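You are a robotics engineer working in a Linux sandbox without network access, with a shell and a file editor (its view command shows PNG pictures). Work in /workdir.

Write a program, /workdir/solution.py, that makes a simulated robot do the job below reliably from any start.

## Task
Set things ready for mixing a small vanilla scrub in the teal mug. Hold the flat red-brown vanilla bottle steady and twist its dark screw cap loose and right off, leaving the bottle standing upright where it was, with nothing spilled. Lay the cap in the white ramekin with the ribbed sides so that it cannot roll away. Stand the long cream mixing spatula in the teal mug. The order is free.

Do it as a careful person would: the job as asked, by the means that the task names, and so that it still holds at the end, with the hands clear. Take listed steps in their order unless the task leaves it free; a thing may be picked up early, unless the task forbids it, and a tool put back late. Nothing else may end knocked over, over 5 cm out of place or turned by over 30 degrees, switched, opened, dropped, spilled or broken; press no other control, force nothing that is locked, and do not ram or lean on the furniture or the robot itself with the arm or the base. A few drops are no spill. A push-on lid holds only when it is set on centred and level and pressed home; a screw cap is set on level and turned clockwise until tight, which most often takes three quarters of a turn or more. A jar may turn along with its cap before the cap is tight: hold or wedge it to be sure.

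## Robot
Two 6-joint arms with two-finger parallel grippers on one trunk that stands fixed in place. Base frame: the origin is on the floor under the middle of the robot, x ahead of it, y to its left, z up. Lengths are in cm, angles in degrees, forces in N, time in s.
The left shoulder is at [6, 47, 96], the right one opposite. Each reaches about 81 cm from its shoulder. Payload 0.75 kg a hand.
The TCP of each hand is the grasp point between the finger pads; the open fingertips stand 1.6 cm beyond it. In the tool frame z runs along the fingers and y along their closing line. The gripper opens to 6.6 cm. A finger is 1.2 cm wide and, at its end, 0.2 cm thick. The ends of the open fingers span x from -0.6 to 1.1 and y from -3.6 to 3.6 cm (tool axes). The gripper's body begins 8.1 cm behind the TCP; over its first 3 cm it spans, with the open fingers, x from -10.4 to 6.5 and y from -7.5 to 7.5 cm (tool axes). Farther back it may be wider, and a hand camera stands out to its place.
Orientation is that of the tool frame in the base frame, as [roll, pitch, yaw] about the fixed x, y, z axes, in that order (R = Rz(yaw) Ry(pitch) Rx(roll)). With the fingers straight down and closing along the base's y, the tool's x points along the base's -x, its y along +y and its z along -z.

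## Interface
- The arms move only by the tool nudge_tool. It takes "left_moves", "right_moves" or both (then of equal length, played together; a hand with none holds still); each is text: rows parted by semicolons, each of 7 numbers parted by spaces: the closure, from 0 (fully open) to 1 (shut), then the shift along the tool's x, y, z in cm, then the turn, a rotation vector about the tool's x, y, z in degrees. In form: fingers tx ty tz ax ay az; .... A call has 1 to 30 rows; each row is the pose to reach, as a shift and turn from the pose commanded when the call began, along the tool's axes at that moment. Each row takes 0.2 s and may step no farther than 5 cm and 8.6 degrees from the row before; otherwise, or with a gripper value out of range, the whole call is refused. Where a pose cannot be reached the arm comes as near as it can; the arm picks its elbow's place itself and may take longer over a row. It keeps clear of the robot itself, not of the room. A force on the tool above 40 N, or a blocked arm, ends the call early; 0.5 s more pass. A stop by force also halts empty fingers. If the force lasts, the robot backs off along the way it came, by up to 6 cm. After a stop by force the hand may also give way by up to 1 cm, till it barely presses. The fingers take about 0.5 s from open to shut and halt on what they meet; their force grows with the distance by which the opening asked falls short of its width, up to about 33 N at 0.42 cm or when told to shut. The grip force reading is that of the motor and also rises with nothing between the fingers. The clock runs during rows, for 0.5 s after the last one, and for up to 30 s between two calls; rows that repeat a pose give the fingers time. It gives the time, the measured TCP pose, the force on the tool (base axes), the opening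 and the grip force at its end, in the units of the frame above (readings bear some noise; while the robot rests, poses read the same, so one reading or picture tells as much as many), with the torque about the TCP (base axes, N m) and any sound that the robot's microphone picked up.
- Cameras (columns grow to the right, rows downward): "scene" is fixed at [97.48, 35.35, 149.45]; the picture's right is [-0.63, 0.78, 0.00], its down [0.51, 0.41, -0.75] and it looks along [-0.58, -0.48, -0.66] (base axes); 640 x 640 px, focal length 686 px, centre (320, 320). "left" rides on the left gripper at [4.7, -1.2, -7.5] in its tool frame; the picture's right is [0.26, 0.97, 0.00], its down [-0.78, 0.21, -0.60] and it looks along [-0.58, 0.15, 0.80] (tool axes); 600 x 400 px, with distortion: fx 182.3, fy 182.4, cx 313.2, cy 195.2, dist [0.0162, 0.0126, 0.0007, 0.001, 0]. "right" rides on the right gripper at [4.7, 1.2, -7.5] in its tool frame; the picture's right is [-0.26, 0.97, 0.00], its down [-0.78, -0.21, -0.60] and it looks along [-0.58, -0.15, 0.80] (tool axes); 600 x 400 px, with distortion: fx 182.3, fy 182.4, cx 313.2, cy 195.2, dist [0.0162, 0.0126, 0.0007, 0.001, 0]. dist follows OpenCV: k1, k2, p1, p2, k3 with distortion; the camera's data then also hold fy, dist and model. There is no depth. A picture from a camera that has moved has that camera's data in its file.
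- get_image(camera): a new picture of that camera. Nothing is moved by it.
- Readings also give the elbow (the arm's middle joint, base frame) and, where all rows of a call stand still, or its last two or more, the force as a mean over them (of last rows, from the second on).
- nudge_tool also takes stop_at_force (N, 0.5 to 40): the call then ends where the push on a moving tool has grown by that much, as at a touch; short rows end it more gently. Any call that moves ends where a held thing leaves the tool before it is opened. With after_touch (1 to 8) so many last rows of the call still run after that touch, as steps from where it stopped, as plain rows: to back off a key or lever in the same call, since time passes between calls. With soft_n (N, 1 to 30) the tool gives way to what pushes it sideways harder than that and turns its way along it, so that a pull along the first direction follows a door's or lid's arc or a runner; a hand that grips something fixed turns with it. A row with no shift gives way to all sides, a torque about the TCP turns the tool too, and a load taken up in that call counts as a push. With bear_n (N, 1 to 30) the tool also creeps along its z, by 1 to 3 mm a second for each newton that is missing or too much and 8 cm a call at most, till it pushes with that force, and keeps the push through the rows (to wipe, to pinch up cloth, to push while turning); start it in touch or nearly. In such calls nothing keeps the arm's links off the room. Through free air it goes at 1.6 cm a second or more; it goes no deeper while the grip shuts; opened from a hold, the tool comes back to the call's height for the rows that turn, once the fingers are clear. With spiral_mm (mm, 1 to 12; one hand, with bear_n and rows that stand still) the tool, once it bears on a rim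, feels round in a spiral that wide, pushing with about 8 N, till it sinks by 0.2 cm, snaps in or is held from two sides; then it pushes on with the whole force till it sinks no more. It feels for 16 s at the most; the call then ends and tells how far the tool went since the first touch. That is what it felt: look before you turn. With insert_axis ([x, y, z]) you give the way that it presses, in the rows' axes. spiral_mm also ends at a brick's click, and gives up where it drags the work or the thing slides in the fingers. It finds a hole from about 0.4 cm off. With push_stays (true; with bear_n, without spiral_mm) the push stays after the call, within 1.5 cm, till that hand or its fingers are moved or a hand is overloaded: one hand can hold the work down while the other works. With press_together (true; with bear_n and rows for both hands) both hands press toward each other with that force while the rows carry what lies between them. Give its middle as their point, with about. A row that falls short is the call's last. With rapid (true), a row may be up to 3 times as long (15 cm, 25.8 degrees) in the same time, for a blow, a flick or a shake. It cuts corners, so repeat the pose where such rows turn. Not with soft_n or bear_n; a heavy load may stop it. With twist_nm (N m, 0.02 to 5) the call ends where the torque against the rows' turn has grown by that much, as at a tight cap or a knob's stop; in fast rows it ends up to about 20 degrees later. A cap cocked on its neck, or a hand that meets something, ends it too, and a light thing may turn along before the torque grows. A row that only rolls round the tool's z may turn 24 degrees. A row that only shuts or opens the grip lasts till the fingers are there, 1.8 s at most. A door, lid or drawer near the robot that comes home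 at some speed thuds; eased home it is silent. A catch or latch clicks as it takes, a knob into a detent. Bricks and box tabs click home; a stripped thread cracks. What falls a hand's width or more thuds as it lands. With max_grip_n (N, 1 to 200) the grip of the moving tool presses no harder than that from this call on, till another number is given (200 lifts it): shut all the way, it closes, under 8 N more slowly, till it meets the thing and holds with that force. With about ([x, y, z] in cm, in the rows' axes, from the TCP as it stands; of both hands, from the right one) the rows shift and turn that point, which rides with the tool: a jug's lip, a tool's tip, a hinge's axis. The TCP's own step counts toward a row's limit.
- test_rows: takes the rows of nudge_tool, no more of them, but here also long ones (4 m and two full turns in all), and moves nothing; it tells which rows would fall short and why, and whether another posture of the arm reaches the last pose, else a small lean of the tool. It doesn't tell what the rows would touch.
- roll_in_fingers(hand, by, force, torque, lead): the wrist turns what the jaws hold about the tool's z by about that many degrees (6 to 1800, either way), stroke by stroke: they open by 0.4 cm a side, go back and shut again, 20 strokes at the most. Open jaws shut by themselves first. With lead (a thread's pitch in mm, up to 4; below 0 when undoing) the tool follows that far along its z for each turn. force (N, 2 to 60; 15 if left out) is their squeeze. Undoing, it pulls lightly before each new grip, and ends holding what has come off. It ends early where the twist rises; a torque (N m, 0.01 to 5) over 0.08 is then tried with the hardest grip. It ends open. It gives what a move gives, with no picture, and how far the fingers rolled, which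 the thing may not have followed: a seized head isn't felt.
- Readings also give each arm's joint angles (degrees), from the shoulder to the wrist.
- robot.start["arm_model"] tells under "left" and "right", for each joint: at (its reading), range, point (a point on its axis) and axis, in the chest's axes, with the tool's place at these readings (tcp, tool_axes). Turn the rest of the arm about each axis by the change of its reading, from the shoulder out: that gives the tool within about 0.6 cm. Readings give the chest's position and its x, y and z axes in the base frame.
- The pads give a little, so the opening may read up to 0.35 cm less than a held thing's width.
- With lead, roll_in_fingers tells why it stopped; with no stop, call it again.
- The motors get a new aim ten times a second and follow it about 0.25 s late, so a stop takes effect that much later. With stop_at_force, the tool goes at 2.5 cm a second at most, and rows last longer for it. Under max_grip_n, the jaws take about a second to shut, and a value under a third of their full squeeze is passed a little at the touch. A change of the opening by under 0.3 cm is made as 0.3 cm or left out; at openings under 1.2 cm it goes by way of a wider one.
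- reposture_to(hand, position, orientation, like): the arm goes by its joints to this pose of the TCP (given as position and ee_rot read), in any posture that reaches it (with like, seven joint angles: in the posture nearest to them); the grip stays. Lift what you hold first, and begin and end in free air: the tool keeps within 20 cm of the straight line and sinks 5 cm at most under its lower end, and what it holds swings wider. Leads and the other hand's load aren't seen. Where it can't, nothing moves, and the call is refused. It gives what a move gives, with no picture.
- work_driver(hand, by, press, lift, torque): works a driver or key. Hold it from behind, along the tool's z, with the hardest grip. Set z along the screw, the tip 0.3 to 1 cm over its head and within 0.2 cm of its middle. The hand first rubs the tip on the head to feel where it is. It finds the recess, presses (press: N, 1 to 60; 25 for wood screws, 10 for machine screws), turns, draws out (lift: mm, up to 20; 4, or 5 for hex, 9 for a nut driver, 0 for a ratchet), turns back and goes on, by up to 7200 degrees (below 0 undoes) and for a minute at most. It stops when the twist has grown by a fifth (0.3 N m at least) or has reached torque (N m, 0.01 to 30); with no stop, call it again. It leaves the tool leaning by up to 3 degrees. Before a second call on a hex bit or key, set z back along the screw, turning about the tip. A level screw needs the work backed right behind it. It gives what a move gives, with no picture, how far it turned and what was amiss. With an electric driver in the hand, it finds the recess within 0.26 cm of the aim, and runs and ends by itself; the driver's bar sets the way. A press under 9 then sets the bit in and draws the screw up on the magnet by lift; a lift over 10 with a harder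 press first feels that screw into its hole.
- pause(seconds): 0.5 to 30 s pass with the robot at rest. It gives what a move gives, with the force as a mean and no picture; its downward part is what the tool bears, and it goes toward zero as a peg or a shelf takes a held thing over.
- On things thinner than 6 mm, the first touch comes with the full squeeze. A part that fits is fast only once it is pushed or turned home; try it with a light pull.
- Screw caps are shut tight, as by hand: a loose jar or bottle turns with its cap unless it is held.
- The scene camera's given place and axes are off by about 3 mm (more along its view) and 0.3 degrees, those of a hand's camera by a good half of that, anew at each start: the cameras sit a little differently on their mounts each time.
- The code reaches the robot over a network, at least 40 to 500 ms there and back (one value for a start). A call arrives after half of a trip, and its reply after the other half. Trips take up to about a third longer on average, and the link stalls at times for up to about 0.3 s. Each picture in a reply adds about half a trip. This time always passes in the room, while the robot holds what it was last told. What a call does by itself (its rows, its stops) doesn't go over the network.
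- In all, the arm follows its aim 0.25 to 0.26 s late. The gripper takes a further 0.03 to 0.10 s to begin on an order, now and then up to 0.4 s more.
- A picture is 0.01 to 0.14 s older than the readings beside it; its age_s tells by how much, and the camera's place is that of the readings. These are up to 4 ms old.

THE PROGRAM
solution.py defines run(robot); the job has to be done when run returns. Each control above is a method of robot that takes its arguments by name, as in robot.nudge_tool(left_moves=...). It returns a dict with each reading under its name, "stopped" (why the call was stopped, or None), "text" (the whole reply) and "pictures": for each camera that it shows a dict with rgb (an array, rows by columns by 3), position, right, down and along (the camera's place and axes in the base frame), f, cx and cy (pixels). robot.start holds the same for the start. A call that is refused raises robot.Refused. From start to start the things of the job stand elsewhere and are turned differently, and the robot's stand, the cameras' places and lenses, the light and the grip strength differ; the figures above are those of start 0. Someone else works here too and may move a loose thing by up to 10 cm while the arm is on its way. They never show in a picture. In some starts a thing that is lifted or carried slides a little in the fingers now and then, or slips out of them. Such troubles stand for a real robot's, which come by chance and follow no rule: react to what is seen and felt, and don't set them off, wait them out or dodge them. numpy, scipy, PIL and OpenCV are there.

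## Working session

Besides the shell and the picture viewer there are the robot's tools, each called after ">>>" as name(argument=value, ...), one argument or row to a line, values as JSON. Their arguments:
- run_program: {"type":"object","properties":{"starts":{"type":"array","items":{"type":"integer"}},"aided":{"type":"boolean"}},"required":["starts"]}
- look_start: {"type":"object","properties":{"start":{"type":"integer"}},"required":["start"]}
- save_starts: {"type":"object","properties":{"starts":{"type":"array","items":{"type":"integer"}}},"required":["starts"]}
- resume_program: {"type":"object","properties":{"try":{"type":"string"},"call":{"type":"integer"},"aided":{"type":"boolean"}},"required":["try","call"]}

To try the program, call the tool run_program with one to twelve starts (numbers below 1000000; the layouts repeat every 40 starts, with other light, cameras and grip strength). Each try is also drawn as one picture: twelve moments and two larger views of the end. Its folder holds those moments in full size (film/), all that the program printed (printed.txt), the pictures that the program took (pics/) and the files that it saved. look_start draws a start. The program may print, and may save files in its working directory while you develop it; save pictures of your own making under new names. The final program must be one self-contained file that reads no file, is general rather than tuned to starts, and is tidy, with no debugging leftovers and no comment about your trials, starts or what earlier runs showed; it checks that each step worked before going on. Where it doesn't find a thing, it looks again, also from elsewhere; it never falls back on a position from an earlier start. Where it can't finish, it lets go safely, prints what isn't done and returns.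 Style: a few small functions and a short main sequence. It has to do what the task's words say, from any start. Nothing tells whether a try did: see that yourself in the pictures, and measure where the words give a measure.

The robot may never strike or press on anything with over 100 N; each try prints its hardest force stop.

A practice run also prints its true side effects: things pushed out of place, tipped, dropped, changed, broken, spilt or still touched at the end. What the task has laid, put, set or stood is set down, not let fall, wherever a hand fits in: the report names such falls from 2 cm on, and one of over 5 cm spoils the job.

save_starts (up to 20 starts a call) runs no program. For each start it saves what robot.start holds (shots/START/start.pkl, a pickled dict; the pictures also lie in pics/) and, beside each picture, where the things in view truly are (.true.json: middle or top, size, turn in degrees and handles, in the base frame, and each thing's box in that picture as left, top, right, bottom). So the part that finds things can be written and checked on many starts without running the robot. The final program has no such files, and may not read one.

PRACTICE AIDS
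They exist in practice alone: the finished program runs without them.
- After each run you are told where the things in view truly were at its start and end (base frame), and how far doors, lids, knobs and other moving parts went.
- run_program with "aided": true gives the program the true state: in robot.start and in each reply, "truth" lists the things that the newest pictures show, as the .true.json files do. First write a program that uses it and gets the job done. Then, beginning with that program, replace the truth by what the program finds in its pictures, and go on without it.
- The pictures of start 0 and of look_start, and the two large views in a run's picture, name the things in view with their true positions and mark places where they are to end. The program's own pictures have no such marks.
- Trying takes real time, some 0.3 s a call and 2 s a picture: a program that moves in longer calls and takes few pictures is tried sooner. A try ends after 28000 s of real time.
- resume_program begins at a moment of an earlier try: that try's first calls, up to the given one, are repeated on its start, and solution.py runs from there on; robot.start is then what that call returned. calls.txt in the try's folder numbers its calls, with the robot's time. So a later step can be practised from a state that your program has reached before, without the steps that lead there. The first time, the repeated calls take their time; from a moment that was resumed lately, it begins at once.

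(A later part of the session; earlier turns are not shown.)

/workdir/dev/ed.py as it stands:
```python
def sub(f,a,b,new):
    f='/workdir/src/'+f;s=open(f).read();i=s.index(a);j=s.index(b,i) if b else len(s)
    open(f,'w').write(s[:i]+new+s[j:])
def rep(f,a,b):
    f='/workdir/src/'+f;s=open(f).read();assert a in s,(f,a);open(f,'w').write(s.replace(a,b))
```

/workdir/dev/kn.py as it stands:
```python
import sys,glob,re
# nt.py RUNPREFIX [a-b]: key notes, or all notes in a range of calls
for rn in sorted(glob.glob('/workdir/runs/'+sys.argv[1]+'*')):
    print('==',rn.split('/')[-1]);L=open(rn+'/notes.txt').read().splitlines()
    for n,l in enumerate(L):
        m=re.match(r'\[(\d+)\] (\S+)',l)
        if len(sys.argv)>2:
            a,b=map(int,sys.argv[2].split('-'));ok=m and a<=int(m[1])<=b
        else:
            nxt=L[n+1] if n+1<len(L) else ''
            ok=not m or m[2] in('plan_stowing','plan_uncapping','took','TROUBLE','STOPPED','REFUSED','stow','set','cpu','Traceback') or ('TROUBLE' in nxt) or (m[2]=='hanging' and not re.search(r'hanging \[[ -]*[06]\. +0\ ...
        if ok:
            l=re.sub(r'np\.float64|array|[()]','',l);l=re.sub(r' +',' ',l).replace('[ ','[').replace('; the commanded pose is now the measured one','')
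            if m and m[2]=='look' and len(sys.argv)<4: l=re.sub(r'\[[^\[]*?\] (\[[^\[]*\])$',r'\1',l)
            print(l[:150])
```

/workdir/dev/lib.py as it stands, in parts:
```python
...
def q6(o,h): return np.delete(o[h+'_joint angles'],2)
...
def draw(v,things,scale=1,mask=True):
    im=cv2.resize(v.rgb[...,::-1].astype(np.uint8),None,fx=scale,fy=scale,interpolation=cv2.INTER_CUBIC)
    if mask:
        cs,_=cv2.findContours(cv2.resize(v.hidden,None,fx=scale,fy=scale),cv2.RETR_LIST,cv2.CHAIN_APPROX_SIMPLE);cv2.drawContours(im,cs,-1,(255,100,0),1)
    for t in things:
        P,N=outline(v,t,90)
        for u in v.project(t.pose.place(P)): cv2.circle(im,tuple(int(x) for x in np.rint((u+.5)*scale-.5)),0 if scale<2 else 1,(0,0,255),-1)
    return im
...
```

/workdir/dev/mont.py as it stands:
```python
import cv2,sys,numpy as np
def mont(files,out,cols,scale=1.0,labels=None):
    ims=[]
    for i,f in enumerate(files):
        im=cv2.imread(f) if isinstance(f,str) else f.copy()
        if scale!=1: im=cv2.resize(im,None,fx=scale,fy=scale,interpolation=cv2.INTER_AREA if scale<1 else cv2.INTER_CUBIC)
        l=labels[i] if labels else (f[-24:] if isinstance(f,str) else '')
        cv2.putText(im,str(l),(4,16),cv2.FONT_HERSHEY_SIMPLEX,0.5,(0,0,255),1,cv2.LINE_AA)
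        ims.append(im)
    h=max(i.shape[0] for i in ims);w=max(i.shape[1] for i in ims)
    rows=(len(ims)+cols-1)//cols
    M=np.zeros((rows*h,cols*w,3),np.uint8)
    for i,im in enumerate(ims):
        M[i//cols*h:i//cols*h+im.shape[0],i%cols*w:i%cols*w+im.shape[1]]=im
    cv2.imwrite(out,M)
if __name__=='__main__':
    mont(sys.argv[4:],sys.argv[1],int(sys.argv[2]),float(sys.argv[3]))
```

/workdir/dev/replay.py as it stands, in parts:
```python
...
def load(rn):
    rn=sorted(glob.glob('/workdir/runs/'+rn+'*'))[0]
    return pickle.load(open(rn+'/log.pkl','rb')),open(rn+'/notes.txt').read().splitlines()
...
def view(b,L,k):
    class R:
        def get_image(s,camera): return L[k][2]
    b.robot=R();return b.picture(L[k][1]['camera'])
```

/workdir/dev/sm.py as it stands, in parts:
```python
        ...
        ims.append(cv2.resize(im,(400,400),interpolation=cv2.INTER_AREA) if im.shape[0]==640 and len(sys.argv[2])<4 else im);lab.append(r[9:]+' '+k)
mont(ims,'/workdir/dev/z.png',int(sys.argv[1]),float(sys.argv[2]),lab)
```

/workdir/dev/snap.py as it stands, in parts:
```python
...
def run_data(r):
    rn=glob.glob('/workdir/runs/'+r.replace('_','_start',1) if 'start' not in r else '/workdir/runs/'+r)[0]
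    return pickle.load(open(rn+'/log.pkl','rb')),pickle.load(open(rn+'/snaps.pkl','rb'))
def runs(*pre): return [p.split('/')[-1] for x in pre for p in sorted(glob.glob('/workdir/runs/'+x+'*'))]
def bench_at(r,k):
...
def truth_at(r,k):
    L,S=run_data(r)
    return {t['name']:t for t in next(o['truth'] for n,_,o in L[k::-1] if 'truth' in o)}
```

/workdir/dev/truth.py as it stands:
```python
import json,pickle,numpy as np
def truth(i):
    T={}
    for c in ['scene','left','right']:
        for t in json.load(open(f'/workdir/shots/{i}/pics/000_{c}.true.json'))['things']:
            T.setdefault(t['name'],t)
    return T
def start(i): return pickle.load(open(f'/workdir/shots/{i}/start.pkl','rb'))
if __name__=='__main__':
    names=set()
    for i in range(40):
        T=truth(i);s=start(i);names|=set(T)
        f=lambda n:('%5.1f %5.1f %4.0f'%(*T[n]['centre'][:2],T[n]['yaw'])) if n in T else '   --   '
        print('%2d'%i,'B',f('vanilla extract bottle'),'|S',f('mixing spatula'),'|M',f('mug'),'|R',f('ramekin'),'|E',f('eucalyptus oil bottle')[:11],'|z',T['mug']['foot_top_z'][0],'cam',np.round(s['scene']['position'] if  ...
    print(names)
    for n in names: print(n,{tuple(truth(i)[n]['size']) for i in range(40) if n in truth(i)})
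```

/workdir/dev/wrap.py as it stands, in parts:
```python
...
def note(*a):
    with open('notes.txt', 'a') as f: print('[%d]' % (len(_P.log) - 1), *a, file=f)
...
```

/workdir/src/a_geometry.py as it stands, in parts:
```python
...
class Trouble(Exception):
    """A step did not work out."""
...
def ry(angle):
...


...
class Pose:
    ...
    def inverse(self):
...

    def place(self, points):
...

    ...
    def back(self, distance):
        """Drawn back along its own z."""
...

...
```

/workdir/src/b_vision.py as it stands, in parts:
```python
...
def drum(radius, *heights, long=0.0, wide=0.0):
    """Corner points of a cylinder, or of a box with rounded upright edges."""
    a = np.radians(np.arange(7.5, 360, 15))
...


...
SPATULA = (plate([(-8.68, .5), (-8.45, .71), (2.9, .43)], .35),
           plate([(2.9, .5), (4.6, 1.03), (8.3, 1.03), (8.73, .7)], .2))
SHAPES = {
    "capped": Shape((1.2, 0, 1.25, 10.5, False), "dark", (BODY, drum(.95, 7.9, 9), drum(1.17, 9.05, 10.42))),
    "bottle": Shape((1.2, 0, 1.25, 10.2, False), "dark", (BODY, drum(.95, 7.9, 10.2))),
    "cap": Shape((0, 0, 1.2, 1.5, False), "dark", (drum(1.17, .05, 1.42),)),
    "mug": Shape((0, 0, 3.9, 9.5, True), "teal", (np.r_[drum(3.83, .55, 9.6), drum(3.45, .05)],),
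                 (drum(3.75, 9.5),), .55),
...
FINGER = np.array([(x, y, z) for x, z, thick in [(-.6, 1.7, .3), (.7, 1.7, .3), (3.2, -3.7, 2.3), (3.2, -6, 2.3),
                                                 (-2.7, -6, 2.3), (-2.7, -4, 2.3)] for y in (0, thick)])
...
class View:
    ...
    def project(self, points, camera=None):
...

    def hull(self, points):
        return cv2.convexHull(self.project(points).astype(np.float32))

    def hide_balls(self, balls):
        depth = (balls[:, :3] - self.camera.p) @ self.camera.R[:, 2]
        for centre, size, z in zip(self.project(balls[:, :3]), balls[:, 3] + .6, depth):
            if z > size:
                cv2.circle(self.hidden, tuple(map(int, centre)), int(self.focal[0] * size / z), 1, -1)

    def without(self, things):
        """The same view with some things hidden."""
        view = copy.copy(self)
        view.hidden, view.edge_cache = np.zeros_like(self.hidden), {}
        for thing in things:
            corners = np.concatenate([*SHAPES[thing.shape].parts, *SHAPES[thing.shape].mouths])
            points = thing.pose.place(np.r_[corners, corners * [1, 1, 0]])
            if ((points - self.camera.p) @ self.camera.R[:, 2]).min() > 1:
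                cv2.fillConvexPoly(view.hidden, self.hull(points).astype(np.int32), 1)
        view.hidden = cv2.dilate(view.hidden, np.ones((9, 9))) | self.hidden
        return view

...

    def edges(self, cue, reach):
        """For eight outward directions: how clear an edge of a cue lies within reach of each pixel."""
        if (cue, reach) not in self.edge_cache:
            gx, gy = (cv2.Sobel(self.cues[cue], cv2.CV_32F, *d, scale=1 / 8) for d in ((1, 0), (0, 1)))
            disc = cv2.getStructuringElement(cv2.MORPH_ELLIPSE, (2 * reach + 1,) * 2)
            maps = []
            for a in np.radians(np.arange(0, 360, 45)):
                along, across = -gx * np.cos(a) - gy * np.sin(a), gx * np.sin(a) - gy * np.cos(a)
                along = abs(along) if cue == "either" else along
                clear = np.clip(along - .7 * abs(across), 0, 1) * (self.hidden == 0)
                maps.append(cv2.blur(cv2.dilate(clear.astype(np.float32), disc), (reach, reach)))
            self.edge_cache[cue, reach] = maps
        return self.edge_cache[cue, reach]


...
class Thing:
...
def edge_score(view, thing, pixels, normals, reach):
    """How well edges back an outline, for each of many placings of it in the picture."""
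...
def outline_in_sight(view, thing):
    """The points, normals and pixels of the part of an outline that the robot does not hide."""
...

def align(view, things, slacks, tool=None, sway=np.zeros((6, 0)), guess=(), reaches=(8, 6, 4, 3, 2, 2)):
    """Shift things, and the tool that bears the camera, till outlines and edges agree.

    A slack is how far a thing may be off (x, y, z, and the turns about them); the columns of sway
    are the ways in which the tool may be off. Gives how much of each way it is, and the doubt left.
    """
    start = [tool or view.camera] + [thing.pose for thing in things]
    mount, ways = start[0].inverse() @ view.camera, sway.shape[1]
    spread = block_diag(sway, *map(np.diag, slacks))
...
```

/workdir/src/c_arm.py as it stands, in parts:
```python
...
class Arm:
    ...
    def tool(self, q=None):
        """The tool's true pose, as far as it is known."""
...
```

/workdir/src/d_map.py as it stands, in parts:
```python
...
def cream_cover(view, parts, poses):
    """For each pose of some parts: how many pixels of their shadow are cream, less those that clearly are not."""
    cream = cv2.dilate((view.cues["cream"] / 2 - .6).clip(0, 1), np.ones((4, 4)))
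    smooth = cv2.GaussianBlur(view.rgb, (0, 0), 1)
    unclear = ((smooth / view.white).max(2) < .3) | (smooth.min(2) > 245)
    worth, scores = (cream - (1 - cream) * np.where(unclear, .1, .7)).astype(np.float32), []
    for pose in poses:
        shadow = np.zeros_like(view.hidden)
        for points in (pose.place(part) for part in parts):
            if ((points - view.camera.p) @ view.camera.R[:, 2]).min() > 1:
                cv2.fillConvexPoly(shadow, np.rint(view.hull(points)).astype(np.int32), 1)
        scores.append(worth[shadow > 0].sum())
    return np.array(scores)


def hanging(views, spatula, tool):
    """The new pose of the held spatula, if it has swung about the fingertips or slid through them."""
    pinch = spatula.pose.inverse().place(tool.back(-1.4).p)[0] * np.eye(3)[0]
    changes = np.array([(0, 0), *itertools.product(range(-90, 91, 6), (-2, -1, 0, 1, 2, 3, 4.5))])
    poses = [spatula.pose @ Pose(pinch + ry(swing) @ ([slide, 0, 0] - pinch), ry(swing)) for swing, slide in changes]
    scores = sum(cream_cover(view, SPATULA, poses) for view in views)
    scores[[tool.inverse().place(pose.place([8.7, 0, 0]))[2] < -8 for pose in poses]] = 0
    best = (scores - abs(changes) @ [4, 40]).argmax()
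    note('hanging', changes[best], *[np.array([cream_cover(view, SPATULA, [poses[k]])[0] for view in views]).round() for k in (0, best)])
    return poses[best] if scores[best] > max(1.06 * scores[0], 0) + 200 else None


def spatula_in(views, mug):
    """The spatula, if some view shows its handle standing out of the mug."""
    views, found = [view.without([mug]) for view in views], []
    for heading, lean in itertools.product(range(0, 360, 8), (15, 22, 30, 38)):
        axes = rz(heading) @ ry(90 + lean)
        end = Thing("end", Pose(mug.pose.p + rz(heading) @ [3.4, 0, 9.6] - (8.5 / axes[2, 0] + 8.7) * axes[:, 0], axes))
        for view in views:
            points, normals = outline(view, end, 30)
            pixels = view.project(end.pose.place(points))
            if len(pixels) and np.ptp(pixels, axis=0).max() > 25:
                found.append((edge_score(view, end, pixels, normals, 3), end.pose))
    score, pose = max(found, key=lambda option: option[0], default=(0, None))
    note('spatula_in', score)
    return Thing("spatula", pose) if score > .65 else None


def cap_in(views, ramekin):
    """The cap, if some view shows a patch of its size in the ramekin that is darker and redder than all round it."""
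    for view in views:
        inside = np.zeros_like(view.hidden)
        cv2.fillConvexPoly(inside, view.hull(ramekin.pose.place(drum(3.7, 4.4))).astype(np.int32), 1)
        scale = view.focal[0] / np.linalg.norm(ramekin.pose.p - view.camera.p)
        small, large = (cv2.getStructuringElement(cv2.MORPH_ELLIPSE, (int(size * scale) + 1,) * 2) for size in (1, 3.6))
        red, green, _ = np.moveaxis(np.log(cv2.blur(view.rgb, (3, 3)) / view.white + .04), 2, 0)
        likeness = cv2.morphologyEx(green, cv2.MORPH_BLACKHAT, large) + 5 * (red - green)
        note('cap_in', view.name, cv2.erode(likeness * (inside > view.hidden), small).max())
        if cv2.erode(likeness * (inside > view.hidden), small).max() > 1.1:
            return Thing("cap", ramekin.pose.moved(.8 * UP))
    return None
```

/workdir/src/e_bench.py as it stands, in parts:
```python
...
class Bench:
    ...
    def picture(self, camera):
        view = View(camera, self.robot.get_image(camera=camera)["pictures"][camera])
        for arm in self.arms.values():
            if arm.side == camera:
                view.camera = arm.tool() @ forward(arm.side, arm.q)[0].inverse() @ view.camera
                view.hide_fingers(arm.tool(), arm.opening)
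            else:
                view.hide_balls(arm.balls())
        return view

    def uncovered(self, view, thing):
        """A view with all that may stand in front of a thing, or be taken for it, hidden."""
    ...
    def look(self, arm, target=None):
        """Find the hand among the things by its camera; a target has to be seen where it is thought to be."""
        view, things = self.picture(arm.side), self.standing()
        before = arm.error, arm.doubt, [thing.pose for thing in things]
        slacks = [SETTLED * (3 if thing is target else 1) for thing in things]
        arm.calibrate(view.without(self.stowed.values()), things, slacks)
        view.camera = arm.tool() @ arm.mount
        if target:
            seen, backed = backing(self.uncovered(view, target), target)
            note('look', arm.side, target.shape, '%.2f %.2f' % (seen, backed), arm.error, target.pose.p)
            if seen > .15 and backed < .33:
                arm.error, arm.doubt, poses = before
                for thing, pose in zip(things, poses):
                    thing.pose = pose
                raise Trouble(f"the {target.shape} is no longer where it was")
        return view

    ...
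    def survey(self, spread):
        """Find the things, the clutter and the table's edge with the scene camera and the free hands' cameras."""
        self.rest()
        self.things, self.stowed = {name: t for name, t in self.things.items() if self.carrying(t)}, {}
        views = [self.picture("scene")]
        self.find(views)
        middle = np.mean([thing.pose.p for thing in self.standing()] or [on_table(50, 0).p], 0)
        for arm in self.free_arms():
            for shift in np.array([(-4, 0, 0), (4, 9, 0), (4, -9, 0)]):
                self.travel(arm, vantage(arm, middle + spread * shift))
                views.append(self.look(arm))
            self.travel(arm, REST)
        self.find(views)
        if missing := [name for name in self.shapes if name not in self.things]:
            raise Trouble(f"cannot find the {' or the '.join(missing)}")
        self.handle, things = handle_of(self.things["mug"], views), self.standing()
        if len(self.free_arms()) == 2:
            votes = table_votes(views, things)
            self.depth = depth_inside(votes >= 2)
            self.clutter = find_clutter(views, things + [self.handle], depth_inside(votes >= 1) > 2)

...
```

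```bash
cd /workdir/dev; cat > /tmp/e.py <<'P'
import sys;sys.path.insert(0,'/workdir/dev')
from ed import *
sub('b_vision.py','    def hull(self, points):','    def hide_balls','''    def in_front(self, points):
        local = (points - self.camera.p) @ self.camera.R
        return 2.2 * local[:, 2] > np.hypot(local[:, 0], local[:, 1])

    def shadow(self, *bodies):
        """The pixels that convex bodies cover. They are given by their corners and may reach behind the camera."""
        mask = np.zeros_like(self.hidden)
        for corners in bodies:
            front = self.in_front(corners)
            if not front.all():
                steps, inner = np.linspace(0, 1, 12)[:, None, None, None], corners[front, None]
                corners = (inner + steps * (corners[~front] - inner)).reshape(-1, 3)
                corners = corners[self.in_front(corners)]
            if len(corners):
                cv2.fillConvexPoly(mask, cv2.convexHull(np.rint(self.project(corners)).astype(np.int32)), 1)
        return mask

''')
sub('b_vision.py','        view = copy.copy(self)','    def edges(','''        view, shapes = copy.copy(self), [SHAPES[thing.shape] for thing in things]
        corners = [np.concatenate([*shape.parts, *shape.mouths]) for shape in shapes]
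        bodies = [thing.pose.place(np.r_[points, points * [1, 1, 0]]) for thing, points in zip(things, corners)]
        view.hidden, view.edge_cache = cv2.dilate(self.shadow(*bodies), np.ones((9, 9))) | self.hidden, {}
        return view

    def hide_fingers(self, tool, opening):
        self.hidden |= self.shadow(*(tool.place((FINGER + [0, opening / 2, 0]) * [1, s, 1]) for s in (-1, 1)))

''')
rep('b_vision.py','def align(view','''def missing(view, thing):
    """Tell if enough of a thing's outline is in sight, and yet most of that has no edge near it."""
    points, normals, pixels = outline_in_sight(view, thing)
    reach = int(np.clip(.3 * view.focal[0] / np.linalg.norm(thing.pose.p - view.camera.p), 3, 7))
    note('missing?', view.name, thing.shape, len(points), '%.2f' % edge_score(view, thing, pixels, normals, reach))
    return len(points) > 10 and edge_score(view, thing, pixels, normals, reach) < .5


def align(view''')
sub('d_map.py','    worth, scores = (cream','def hanging','''    worth = (cream - (1 - cream) * np.where(unclear, .1, .7)).astype(np.float32)
    return np.array([worth[view.shadow(*map(pose.place, parts)) > 0].sum() for pose in poses])


''')
sub('d_map.py','        inside = np.zeros_like(view.hidden)','        scale =','''        inside = view.shadow(ramekin.pose.place(drum(3.7, 4.4)))
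''')
sub('e_bench.py','        if target:\n','        return view\n\n    def check','''        note('look', arm.side, arm.error, target and target.pose.p)
        if target and missing(self.uncovered(view, target), target):
            arm.error, arm.doubt, poses = before
            for thing, pose in zip(things, poses):
                thing.pose = pose
            raise Trouble(f"the {target.shape} is no longer where it was")
''')
rep('e_bench.py','if missing := [name for name in self.shapes if name not in self.things]:\n            raise Trouble(f"cannot find the {\' or the \'.join(missing)}")','if lost := [name for name in self.shapes if name not in self.things]:\n            raise Trouble(f"cannot find the {\' or the \'.join(lost)}")')
P
python /tmp/e.py; grep -n "hull(" ../src/*.py; time python r1.py 019 2>&1 | tail -40
```

```text
spatula 0 38 [0.   0.42 0.57 0.78 0.97 1.02 1.04] [0.09 0.84 0.97 0.99 1.   1.   1.  ] [0.   0.77 0.82 0.95 0.98 0.99 0.99]
spatula 2.5 36 [0.   0.   0.   0.02 0.18 0.4  0.79] [0.   0.03 0.04 0.14 0.54 0.76 1.  ] [0.   0.   0.   0.05 0.37 0.65 0.92]
spatula 6 31 [0.   0.   0.   0.   0.02 0.14 0.32] [0.   0.01 0.03 0.08 0.13 0.36 0.48] [0.   0.   0.   0.   0.04 0.23 0.39]
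capped 0 22 [0.3  0.4  0.53 0.69 0.83 0.89 0.95] [0.89 0.9  0.92 0.95 0.97 0.98 0.99] [0.69 0.77 0.79 0.86 0.89 0.93 0.98]
capped 2.5 22 [0.   0.01 0.02 0.07 0.33 0.68 0.92] [0.02 0.05 0.09 0.17 0.48 0.89 0.98] [0.01 0.02 0.04 0.1  0.4  0.81 0.96]
capped 6 22 [0.   0.   0.   0.01 0.04 0.12 0.26] [0.   0.   0.   0.06 0.11 0.23 0.39] [0.   0.   0.   0.02 0.08 0.22 0.28]
bottle 0 3 [0.39 0.41 0.43 0.47 0.59 0.65 0.7 ] [0.95 0.95 0.96 0.97 0.98 0.99 1.  ] [0.74 0.75 0.77 0.79 0.85 0.88 0.9 ]
bottle 2.5 3 [0.03 0.03 0.03 0.03 0.13 0.19 0.23] [0.05 0.06 0.07 0.08 0.29 0.42 0.5 ] [0.05 0.05 0.05 0.06 0.21 0.31 0.37]
bottle 6 3 [0.   0.01 0.02 0.03 0.05 0.06 0.06] [0.04 0.04 0.05 0.07 0.07 0.07 0.07] [0.01 0.02 0.03 0.04 0.07 0.08 0.09]
ramekin 0 3 [0.27 0.29 0.31 0.35 0.45 0.51 0.55] [0.6  0.63 0.68 0.77 0.82 0.85 0.87] [0.44 0.47 0.52 0.6  0.68 0.72 0.75]
ramekin 2.5 3 [0.06 0.06 0.06 0.06 0.11 0.14 0.17] [0.17 0.18 0.2  0.22 0.33 0.4  0.44] [0.09 0.1  0.11 0.12 0.23 0.29 0.33]
ramekin 6 1 [0.08 0.08 0.08 0.08 0.08 0.08 0.08] [0.13 0.13 0.13 0.13 0.13 0.13 0.13] [0.11 0.11 0.11 0.11 0.11 0.11 0.11]
('40', 158, 'ramekin') [0.73 0.27 0.6  0.44]
('40', 177, 'ramekin') [0.87 0.35 0.77 0.6 ]
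('42', 23, 'spatula') [0.24 0.   0.09 0.  ]
('43', 45, 'spatula') [1.   0.25 1.   0.81]
('44', 22, 'spatula') [0.46 0.34 0.98 0.75]
('44', 257, 'bottle') [1.   0.39 0.95 0.74]
('46', 63, 'capped') [1.   0.3  0.92 0.69]
('46', 93, 'capped') [1.   0.3  0.92 0.8 ]
('46', 121, 'capped') [1.   0.39 0.91 0.75]
('68', 25, 'spatula') [0.71 0.17 0.47 0.33]
real	0m44.690s
user	0m44.113s
sys	0m3.633s
```

```bash
cd /workdir/dev; cat > h4.py <<'P'
from snap import *
import lib
for r in runs(*sys.argv[1:]):
    L,S=run_data(r)
    for k,s in S.items():
        if s['who']=='<listcomp>' or s['who']=='swung':
            if L[k][1].get('camera')!='scene' or not(k+2 in S and L[k+1][1].get('camera')=='left'): continue
            b,_=bench_at(r,k);arm=next((a for a in b.arms.values() if a.load),None)
            if not arm: continue
            t=time.time();V=[b.picture(c) for c in('scene','left','right')]
            print(r,k,arm.side,end=' ');p=hanging(V,arm.load,arm.tool())
            try:
                T=truth_at(r,k+2)['mixing spatula'];print('      ->',p is not None,'true-est centre',np.array(T['centre'])-arm.load.pose.place([0,0,.17]),'%.1fs'%(time.time()-t))
            except Exception as e: print('      ->',p is not None)
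P
python h4.py 019 2>&1 | sed 's/  */ /g' | paste - - | cut -c1-200
```

```text
019_start40 32 left hanging [0. 0.] [ 827. 5119. 182.] [ 827. 5119. 182.]	 -> False true-est centre [ 0.13 -0.52 0.54] 0.4s
019_start40 38 left hanging [0. 0.] [1419. 5614. 135.] [1419. 5614. 135.]	 -> False true-est centre [-0.32 -0.5 0.38] 0.4s
019_start40 67 right hanging [ 0. -1.] [2033. 82. 1036.] [1950. 83. 1243.]	 -> False true-est centre [-0.25 -0.48 -0.16] 0.4s
019_start40 76 right hanging [ 6. -1.] [2500. -46. 601.] [2825. -47. 602.]	 -> False true-est centre [-0.49 -0.4 0.23] 0.4s
019_start42 58 left hanging [0. 0.] [ 703. 5781. 268.] [ 703. 5781. 268.]	 -> False true-est centre [0.35 0.22 0.53] 0.4s
019_start42 66 left hanging [0. 0.] [ 263. 5434. 694.] [ 263. 5434. 694.]	 -> False true-est centre [0.45 0.14 0.45] 0.5s
019_start44 30 left hanging [-6. 0.] [ 878. 7785. -57.] [ 844. 8440. 53.]	 -> True true-est centre [-0.47 0.29 0.34] 0.5s
019_start44 35 left hanging [-6. 2.] [ 438. 6891. -33.] [ 557. 7855. -72.]	 -> True true-est centre [-2.11 -0.85 0.2 ] 0.5s
019_start44 56 left hanging [-6. 1.] [ 380. 5626. -181.] [ 644. 6274. -87.]	 -> True true-est centre [-1.9 -0.79 0.55] 0.5s
019_start44 60 left hanging [0. 0.] [ 561. 6388. -22.] [ 561. 6388. -22.]	 -> False true-est centre [-0.99 -0.19 -0.23] 0.4s
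019_start44 81 left hanging [-12. 0.] [ 581. 5424. -205.] [ 509. 6125. -85.]	 -> True true-est centre [-0.91 -0.05 0.55] 0.4s
019_start44 86 left hanging [ 0. -1.] [ 342. 6017. -30.] [ 304. 6256. -3.]	 -> False true-est centre [-0.79 0.04 -0.78] 0.5s
019_start44 109 left hanging [-6. 0.] [ 728. 5945. -169.] [ 696. 6089. -111.]	 -> False true-est centre [-0.74 -0.06 0.68] 0.5s
019_start44 119 left hanging [0. 0.] [ 164. 5841. 189.] [ 164. 5841. 189.]	 -> False true-est centre [-1.01 -0.13 1.49] 0.4s
019_start46 31 left hanging [0. 0.] [1357. 6326. 169.] [1357. 6326. 169.]	 -> False true-est centre [0.08 0.94 0.22] 0.4s
019_start46 41 left hanging [0. 0.] [ 513. 5796. 521.] [ 513. 5796. 521.]	 -> False true-est centre [ 0.08 0.78 -0.07] 0.4s
019_start68 91 left hanging [0. 0.] [1501. 3599. 205.] [1501. 3599. 205.]	 -> False true-est centre [-0.35 -0.17 0.15] 0.4s
019_start68 101 left hanging [ 0. -2.] [1133. 3659. 145.] [ 974. 4914. 84.]	 -> True true-est centre [-0.14 -0.64 0.33] 0.4s
019_start68 104 left hanging [0. 0.] [ 986. 5013. 105.] [ 986. 5013. 105.]	 -> False true-est centre [ 0.62 -0.93 -1.49] 0.4s
019_start68 118 left hanging [0. 0.] [ 437. 5284. 434.] [ 437. 5284. 434.]	 -> False true-est centre [-0.22 -0.94 -1.54] 0.4s
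```

```bash
cd /workdir/dev; cat > /tmp/e.py <<'P'
import sys;sys.path.insert(0,'/workdir/dev')
from ed import *
sub('d_map.py','def hanging','def spatula_in','''def hanging(views, spatula, tool):
    """The new pose of the held spatula, if it has clearly swung about the fingertips or slid through them."""
    pinch = spatula.pose.inverse().place(tool.back(-1.4).p)[0] * np.eye(3)[0]
    changes = np.array([(0, 0), *itertools.product(range(-90, 91, 6), (-3, -1.5, 0, 1.5, 3, 4.5))])
    poses = [spatula.pose @ Pose(pinch + ry(swing) @ ([slide, 0, 0] - pinch), ry(swing)) for swing, slide in changes]
    tips = np.array([pose.place([8.7, 0, 0]) for pose in poses])
    covers = [cream_cover(view, SPATULA, poses) for view in views]
    scores = sum(cover / (max(cover.max(), 0) + 1000) for cover in covers) - abs(changes) @ [.001, .03]
    best = np.where(tool.inverse().place(tips)[:, 2] > -8, scores, -9).argmax()
    note('hanging', changes[best], '%.2f' % (scores[best] - scores[0]), *[np.array([c[k] for c in covers]).round() for k in (0, best)])
    return poses[best] if scores[best] > scores[0] + .3 and np.linalg.norm(tips[best] - tips[0]) > 2 else None


''')
P
python /tmp/e.py
cat > h4.py <<'P'
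from snap import *
import lib
N=lib.note
for r in runs(*sys.argv[1:]):
    L,S=run_data(r);G=None
    for k,s in S.items():
        if not any(a['load'] for a in s['arms'].values()): G=None
        if s['who']=='<listcomp>' or s['who']=='swung':
            if L[k][1].get('camera')!='scene' or not(k+2 in S and L[k+1][1].get('camera')=='left'): continue
            b,_=bench_at(r,k);arm=next((a for a in b.arms.values() if a.load),None)
            if not arm: continue
            G=G or arm.grasp.pose;tool=arm.tool();true=tool@G.inverse()
            V=[b.picture(c) for c in('scene','left','right')]
            lib.note=N;print(r[9:],k,arm.side[0],end=' ');p=hanging(V,Thing('spatula',true),tool);lib.note=lambda *a:0;out=[]
            pinch=true.inverse().place(tool.back(-1.4).p)[0]*np.eye(3)[0]
            for sw,sl in[(15,0),(-15,0),(30,0),(-30,0),(60,0),(-60,0),(0,-3),(45,-1.5)]:
                q=true@Pose(pinch+ry(sw)@([sl,0,0]-pinch),ry(sw))
                x=hanging(V,Thing("spatula",q),tool) or q;out.append('%.1f'%np.linalg.norm(x.place([8.7,0,0])-true.place([8.7,0,0])))
            print('->',p is not None,*out)
P
python h4.py 019 2>&1 | sed 's/  */ /g' | paste - - | cut -c1-200
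```

```text
40 32 l hanging [0. 0.] 0.00 [ 827. 5119. 182.] [ 827. 5119. 182.]	-> False 0.7 0.7 0.1 0.1 0.2 0.2 0.0 0.8
40 38 l hanging [0. 0.] 0.00 [1419. 5614. 135.] [1419. 5614. 135.]	-> False 0.7 0.7 0.1 0.1 0.2 0.2 3.0 0.6
40 67 r hanging [0. 0.] 0.00 [2033. 82. 1036.] [2033. 82. 1036.]	-> False 0.8 0.8 0.2 0.2 1.3 1.2 0.0 1.5
40 76 r hanging [0. 0.] 0.00 [1687. -44. 1070.] [1687. -44. 1070.]	-> False 4.1 4.1 8.2 0.2 15.8 0.5 2.2 11.6
42 58 l hanging [0. 0.] 0.00 [ 703. 5781. 268.] [ 703. 5781. 268.]	-> False 0.7 3.3 0.1 0.1 0.2 0.2 3.0 0.8
42 66 l hanging [0. 0.] 0.00 [ 263. 5434. 694.] [ 263. 5434. 694.]	-> False 0.7 0.7 0.1 0.1 0.2 0.2 3.0 0.6
44 30 l hanging [-6. 0.] 0.15 [ 878. 7785. -57.] [ 844. 8440. 53.]	-> False 0.6 0.6 1.3 1.3 0.5 0.5 1.2 0.9
44 35 l hanging [-6. 0.] 0.04 [ 564. 7493. -87.] [ 557. 7855. -72.]	-> False 0.6 0.6 0.1 0.1 0.5 0.5 3.0 0.9
44 56 l hanging [-6. 1.5] 0.30 [ 380. 5626. -181.] [ 673. 6233. -84.]	-> True 1.7 3.7 2.2 2.2 2.4 2.2 2.2 1.8
44 60 l hanging [0. 1.5] 0.08 [ 389. 5848. 19.] [ 651. 5946. -33.]	-> False 1.7 3.7 1.5 1.5 1.6 1.4 1.5 1.8
44 81 l hanging [-12. 0.] 0.16 [ 581. 5424. -205.] [ 509. 6125. -85.]	-> False 2.3 3.7 1.6 3.0 1.7 1.6 3.0 2.4
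44 86 l hanging [-6. 0.] 0.03 [ 426. 5366. -12.] [ 433. 5683. -28.]	-> False 0.8 3.7 1.6 1.5 1.7 1.6 3.0 2.7
44 109 l hanging [-6. 0.] 0.05 [ 728. 5945. -169.] [ 696. 6089. -111.]	-> False 0.8 3.7 1.6 1.5 1.7 1.6 1.5 0.9
44 119 l hanging [0. 0.] 0.00 [ 164. 5841. 189.] [ 164. 5841. 189.]	-> False 0.8 0.8 0.1 0.1 0.2 0.2 3.0 0.9
46 31 l hanging [0. 0.] 0.00 [1357. 6326. 169.] [1357. 6326. 169.]	-> False 0.6 0.6 0.1 0.1 0.2 0.2 3.0 0.5
46 41 l hanging [0. 0.] 0.00 [ 513. 5796. 521.] [ 513. 5796. 521.]	-> False 2.9 0.6 0.1 0.1 0.2 0.2 3.0 0.5
68 91 l hanging [0. 0.] 0.00 [1501. 3599. 205.] [1501. 3599. 205.]	-> False 0.7 0.7 0.1 0.1 0.5 0.5 0.0 1.0
68 101 l hanging [0. 0.] 0.00 [1133. 3659. 145.] [1133. 3659. 145.]	-> False 3.0 3.1 1.2 1.2 1.0 0.9 3.0 3.3
68 104 l hanging [0. 0.] 0.00 [1151. 3779. 158.] [1151. 3779. 158.]	-> False 3.0 3.1 3.2 3.0 1.0 0.9 3.0 3.3
68 118 l hanging [ 0. -1.5] 0.06 [ 605. 3776. 534.] [ 537. 4875. 487.]	-> False 1.6 1.6 1.5 1.5 2.8 0.5 3.0 1.7
```

```bash
cd /workdir/dev; cat > /tmp/t.py <<'P'
from snap import *
b,_=bench_at('019_40',76);arm=b.arms['right'];b0,_=bench_at('019_40',67);G=b0.arms['right'].grasp.pose;tool=arm.tool();true=tool@G.inverse()
V=[b.picture(c) for c in('scene','left','right')]
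pinch=true.inverse().place(tool.back(-1.4).p)[0]*np.eye(3)[0]
q=true@Pose(pinch+ry(60)@(-pinch),ry(60))
hanging(V,Thing('spatula',q),tool)
ims=[draw(v,[Thing('spatula',true),Thing('spatula',q)]) for v in (V[0],V[2])]+[cv2.cvtColor((v.cues['cream']*30).clip(0,255).astype(np.uint8),8) for v in (V[0],V[2])]
mont(ims,'z.png',2,.8,['']*4)
P
PYTHONPATH=. python /tmp/t.py
```

```text
Traceback (most recent call last):
  File "/tmp/t.py", line 1, in <module>
    from snap import *
  File "/workdir/dev/snap.py", line 1, in <module>
    from lib import *
  File "/workdir/dev/lib.py", line 2, in <module>
    for f in sorted(glob.glob('/workdir/src/[a-y]_*.py')): exec(compile(open(f).read(),f,'exec'))
                                                           ~~~~^^^^^^^^^^^^^^^^^^^^^^^^^^^^^^^^^^
  File "/workdir/src/a_geometry.py", line 13, in <module>
    import cv2
ModuleNotFoundError: No module named 'cv2'
```

View /workdir/dev/z.png

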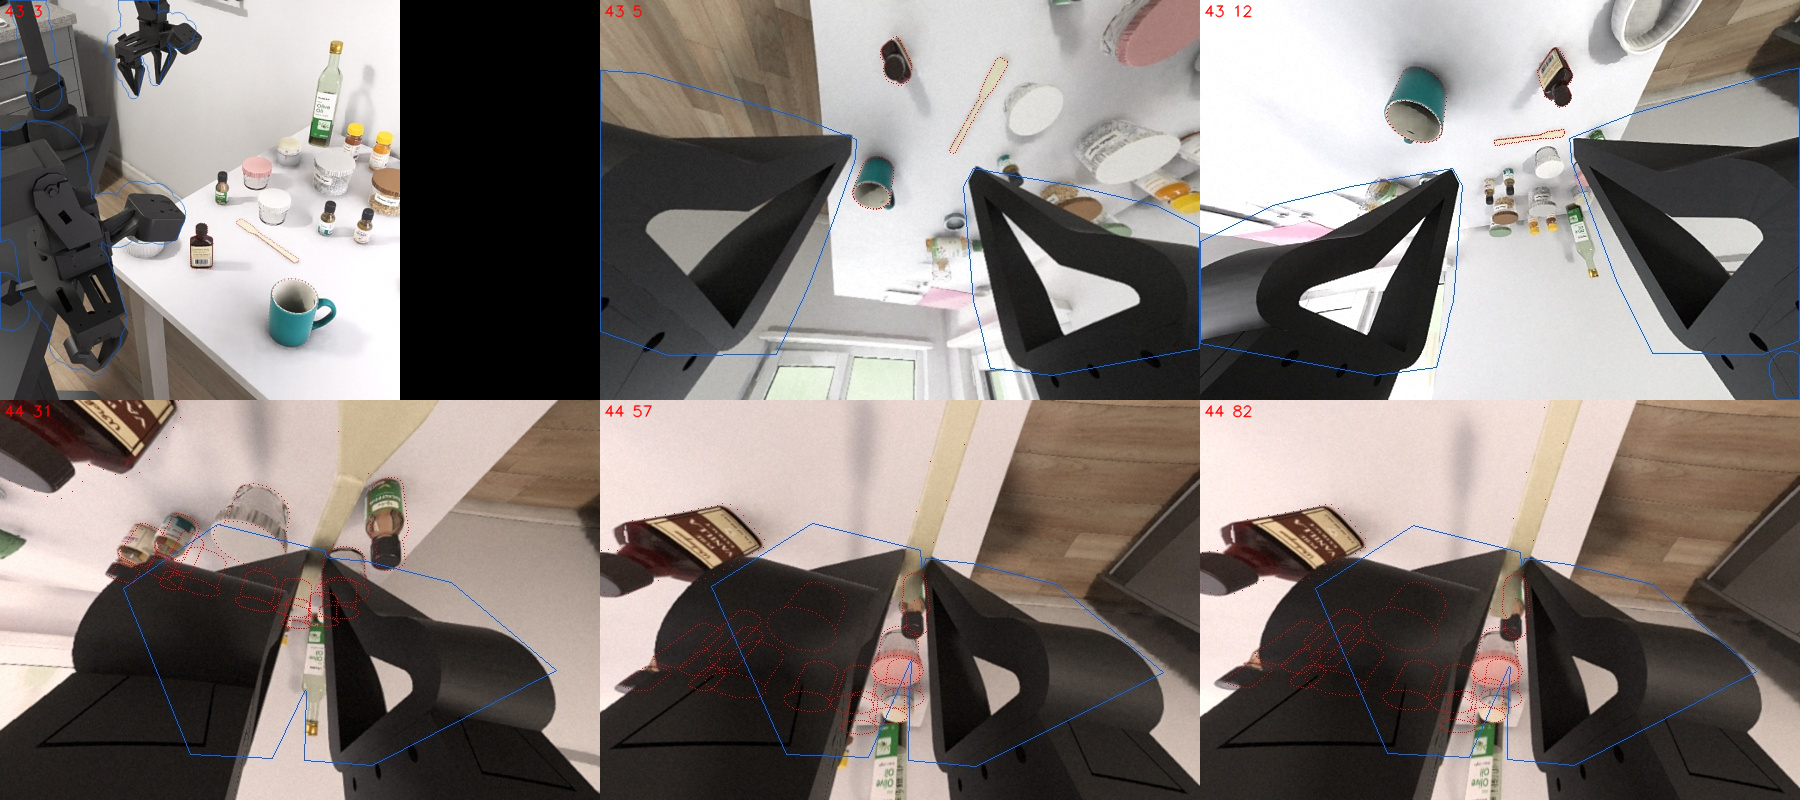

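```bash
cd /workdir/dev; cp /tmp/t.py t.py; python t.py
```

```text
hanging [-12.   -1.5] 0.11 [2543. -100.  189.] [2637.  -59.  424.]
```

View /workdir/dev/z.png

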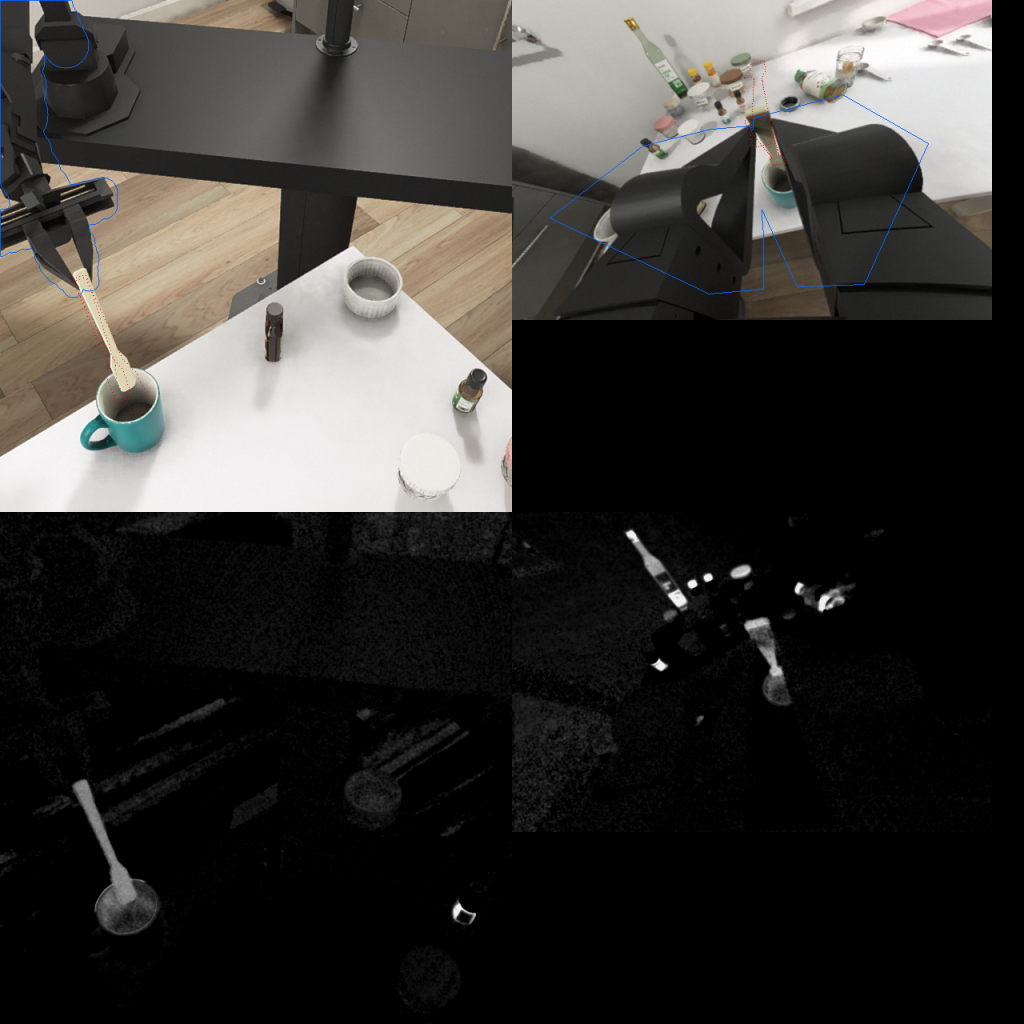

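```bash
cd /workdir/dev; cat > t.py <<'P'
from lib import *
R=[]
for rn in sorted(glob.glob('/workdir/runs/01[2-9]*')):
    try: L=pickle.load(open(rn+'/log.pkl','rb'))
    except Exception: continue
    for n,k,o in L:
        if n in('nudge_tool','reposture_to') and 'refused' not in o:
            h=k.get('hand') or next(x for x in k if x.endswith('moves'))[:-6]
            q=q6(o,h);R.append((q[2],abs(q[4]),np.linalg.norm(o[h+'_contact_force']),o[h+'_position'][2],bool(o['stopped'])))
R=np.array(R)
for a,b in[(20,30),(30,35),(35,40),(40,45),(45,50),(50,60),(60,80),(80,170)]:
    X=R[(R[:,0]>=a)&(R[:,0]<b)]
    if len(X): print(a,b,len(X),np.percentile(X[:,2],[50,90,99,100]),X[:,4].sum())
for a,b in[(0,15),(15,20),(20,25),(25,30),(30,40),(40,130)]:
    X=R[(R[:,1]>=a)&(R[:,1]<b)&(R[:,0]>50)]
    if len(X): print('q5',a,b,len(X),np.percentile(X[:,2],[50,90,99,100]),X[:,4].sum())
P
python t.py; python kn.py 019_start43; python kn.py 019_start42; python kn.py 019_start46
```

```text
30 35 7 [15.94 36.78 37.47 37.55] 2.0
35 40 12 [ 9.64 33.18 35.   35.21] 1.0
40 45 90 [25.64 30.33 33.54 33.88] 0.0
45 50 151 [24.33 29.95 33.84 35.51] 0.0
50 60 299 [22.14 29.11 32.09 33.5 ] 1.0
60 80 284 [19.23 25.33 28.01 29.91] 2.0
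80 170 557 [13.96 18.11 23.24 29.11] 1.0
q5 15 20 10 [12.33 20.92 23.   23.23] 0.0
q5 20 25 43 [13.57 24.16 27.29 28.3 ] 0.0
q5 25 30 50 [12.43 19.14 27.19 29.68] 1.0
q5 30 40 107 [14.38 21.65 24.5  27.81] 0.0
q5 40 130 923 [15.61 26.15 31.09 32.91] 3.0
== 019_start43
[17] TROUBLE cannot find the ramekin
[34] plan_stowing 43.5 spatula 'left', -5.0, 20.0, None, [-7., 0., 30.]
[45] look left spatula 1.00 0.25 [58.89 16.97 76. ]
[45] TROUBLE the spatula is no longer where it was
[67] plan_stowing 44.0 spatula 'left', -6.0, 20.0, None, None
[77] took spatula 1.28 [0.15 -0.09 -0.43 0.17 -0.35 0.04]
[78] STOPPED nudge_tool stopped in row 8 left hand: the held thing left the tool
[78] TROUBLE the left arm was stopped: stopped in row 8 left hand: the held thing left the tool
[81] STOPPED nudge_tool stopped in row 3 left hand: the force on the tool passed its limit at 40 N the readings are from after the stop
[81] cpu 28
== 019_start42
[17] plan_stowing 13.5 spatula 'left', -3.0, 20.0, None, None
[23] look left spatula 0.24 0.00 [50.11 19.08 76. ]
[23] TROUBLE the spatula is no longer where it was
[43] plan_stowing 6.6 spatula 'left', -4.0, 0.0, None, None
[56] took spatula 1.16 [0.14 -0.19 -0.18 -0.25 -0.72 0. ]
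[71] stow [-0.15 -0.03 -0.27 0.25 0.1 -0.3 ]
[80] plan_uncapping 100.7 'right', 2.5, 42.0, [0., 0., 0.], True
[94] took capped 2.48 [0.17 -0.2 -0.1 -0.54 0.09 -0.06]
[95] TROUBLE no way to turn the cap
[117] plan_uncapping 83.4 'right', 2.5, 42.0, [0., 0., 0.], True
[130] took capped 2.48 [0.07 0.08 0.07 0.49 -0.01 -0.11]
[131] TROUBLE no way to turn the cap
[135] cpu 39
== 019_start46
[17] plan_stowing 26.3 spatula 'left', -3.0, 0.0, None, None
[29] took spatula 1.05 [-0.04 -0.1 -0.17 -0.24 -0.16 0.2 ]
[35] REFUSED reposture_to it found no way there; nothing moved
[49] stow [0.1 -0.07 0.4 -0.04 -0.38 0.23]
[58] plan_uncapping 40.9 'left', 2.5, 42.0, [0., 0., 0.], True
[63] look left capped 1.00 0.30 [39.57 -0.55 76. ]
[63] TROUBLE the capped is no longer where it was
[84] plan_uncapping 40.7 'left', 2.5, 42.0, [0., 0., 0.], True
[93] look left capped 1.00 0.30 [39.5 -0.41 76. ]
[93] TROUBLE the capped is no longer where it was
[114] plan_uncapping 40.6 'left', 2.5, 42.0, [0., 0., 0.], True
[126] took capped 2.48 [-0.06 -0. 0. -0.28 0.08 0.09]
[195] REFUSED nudge_tool row 1 steps farther than a row can; nothing moved
[195] TROUBLE row 1 steps farther than a row can; nothing moved
[197] STOPPED nudge_tool stopped in row 3 right hand: the force on the tool passed its limit at 40 N the readings are from after the stop hand on the 
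[199] STOPPED nudge_tool stopped in row 6 left hand: the force on the tool passed its limit at 40 N the readings are from after the stop hand on the o
[199] cpu 22
```

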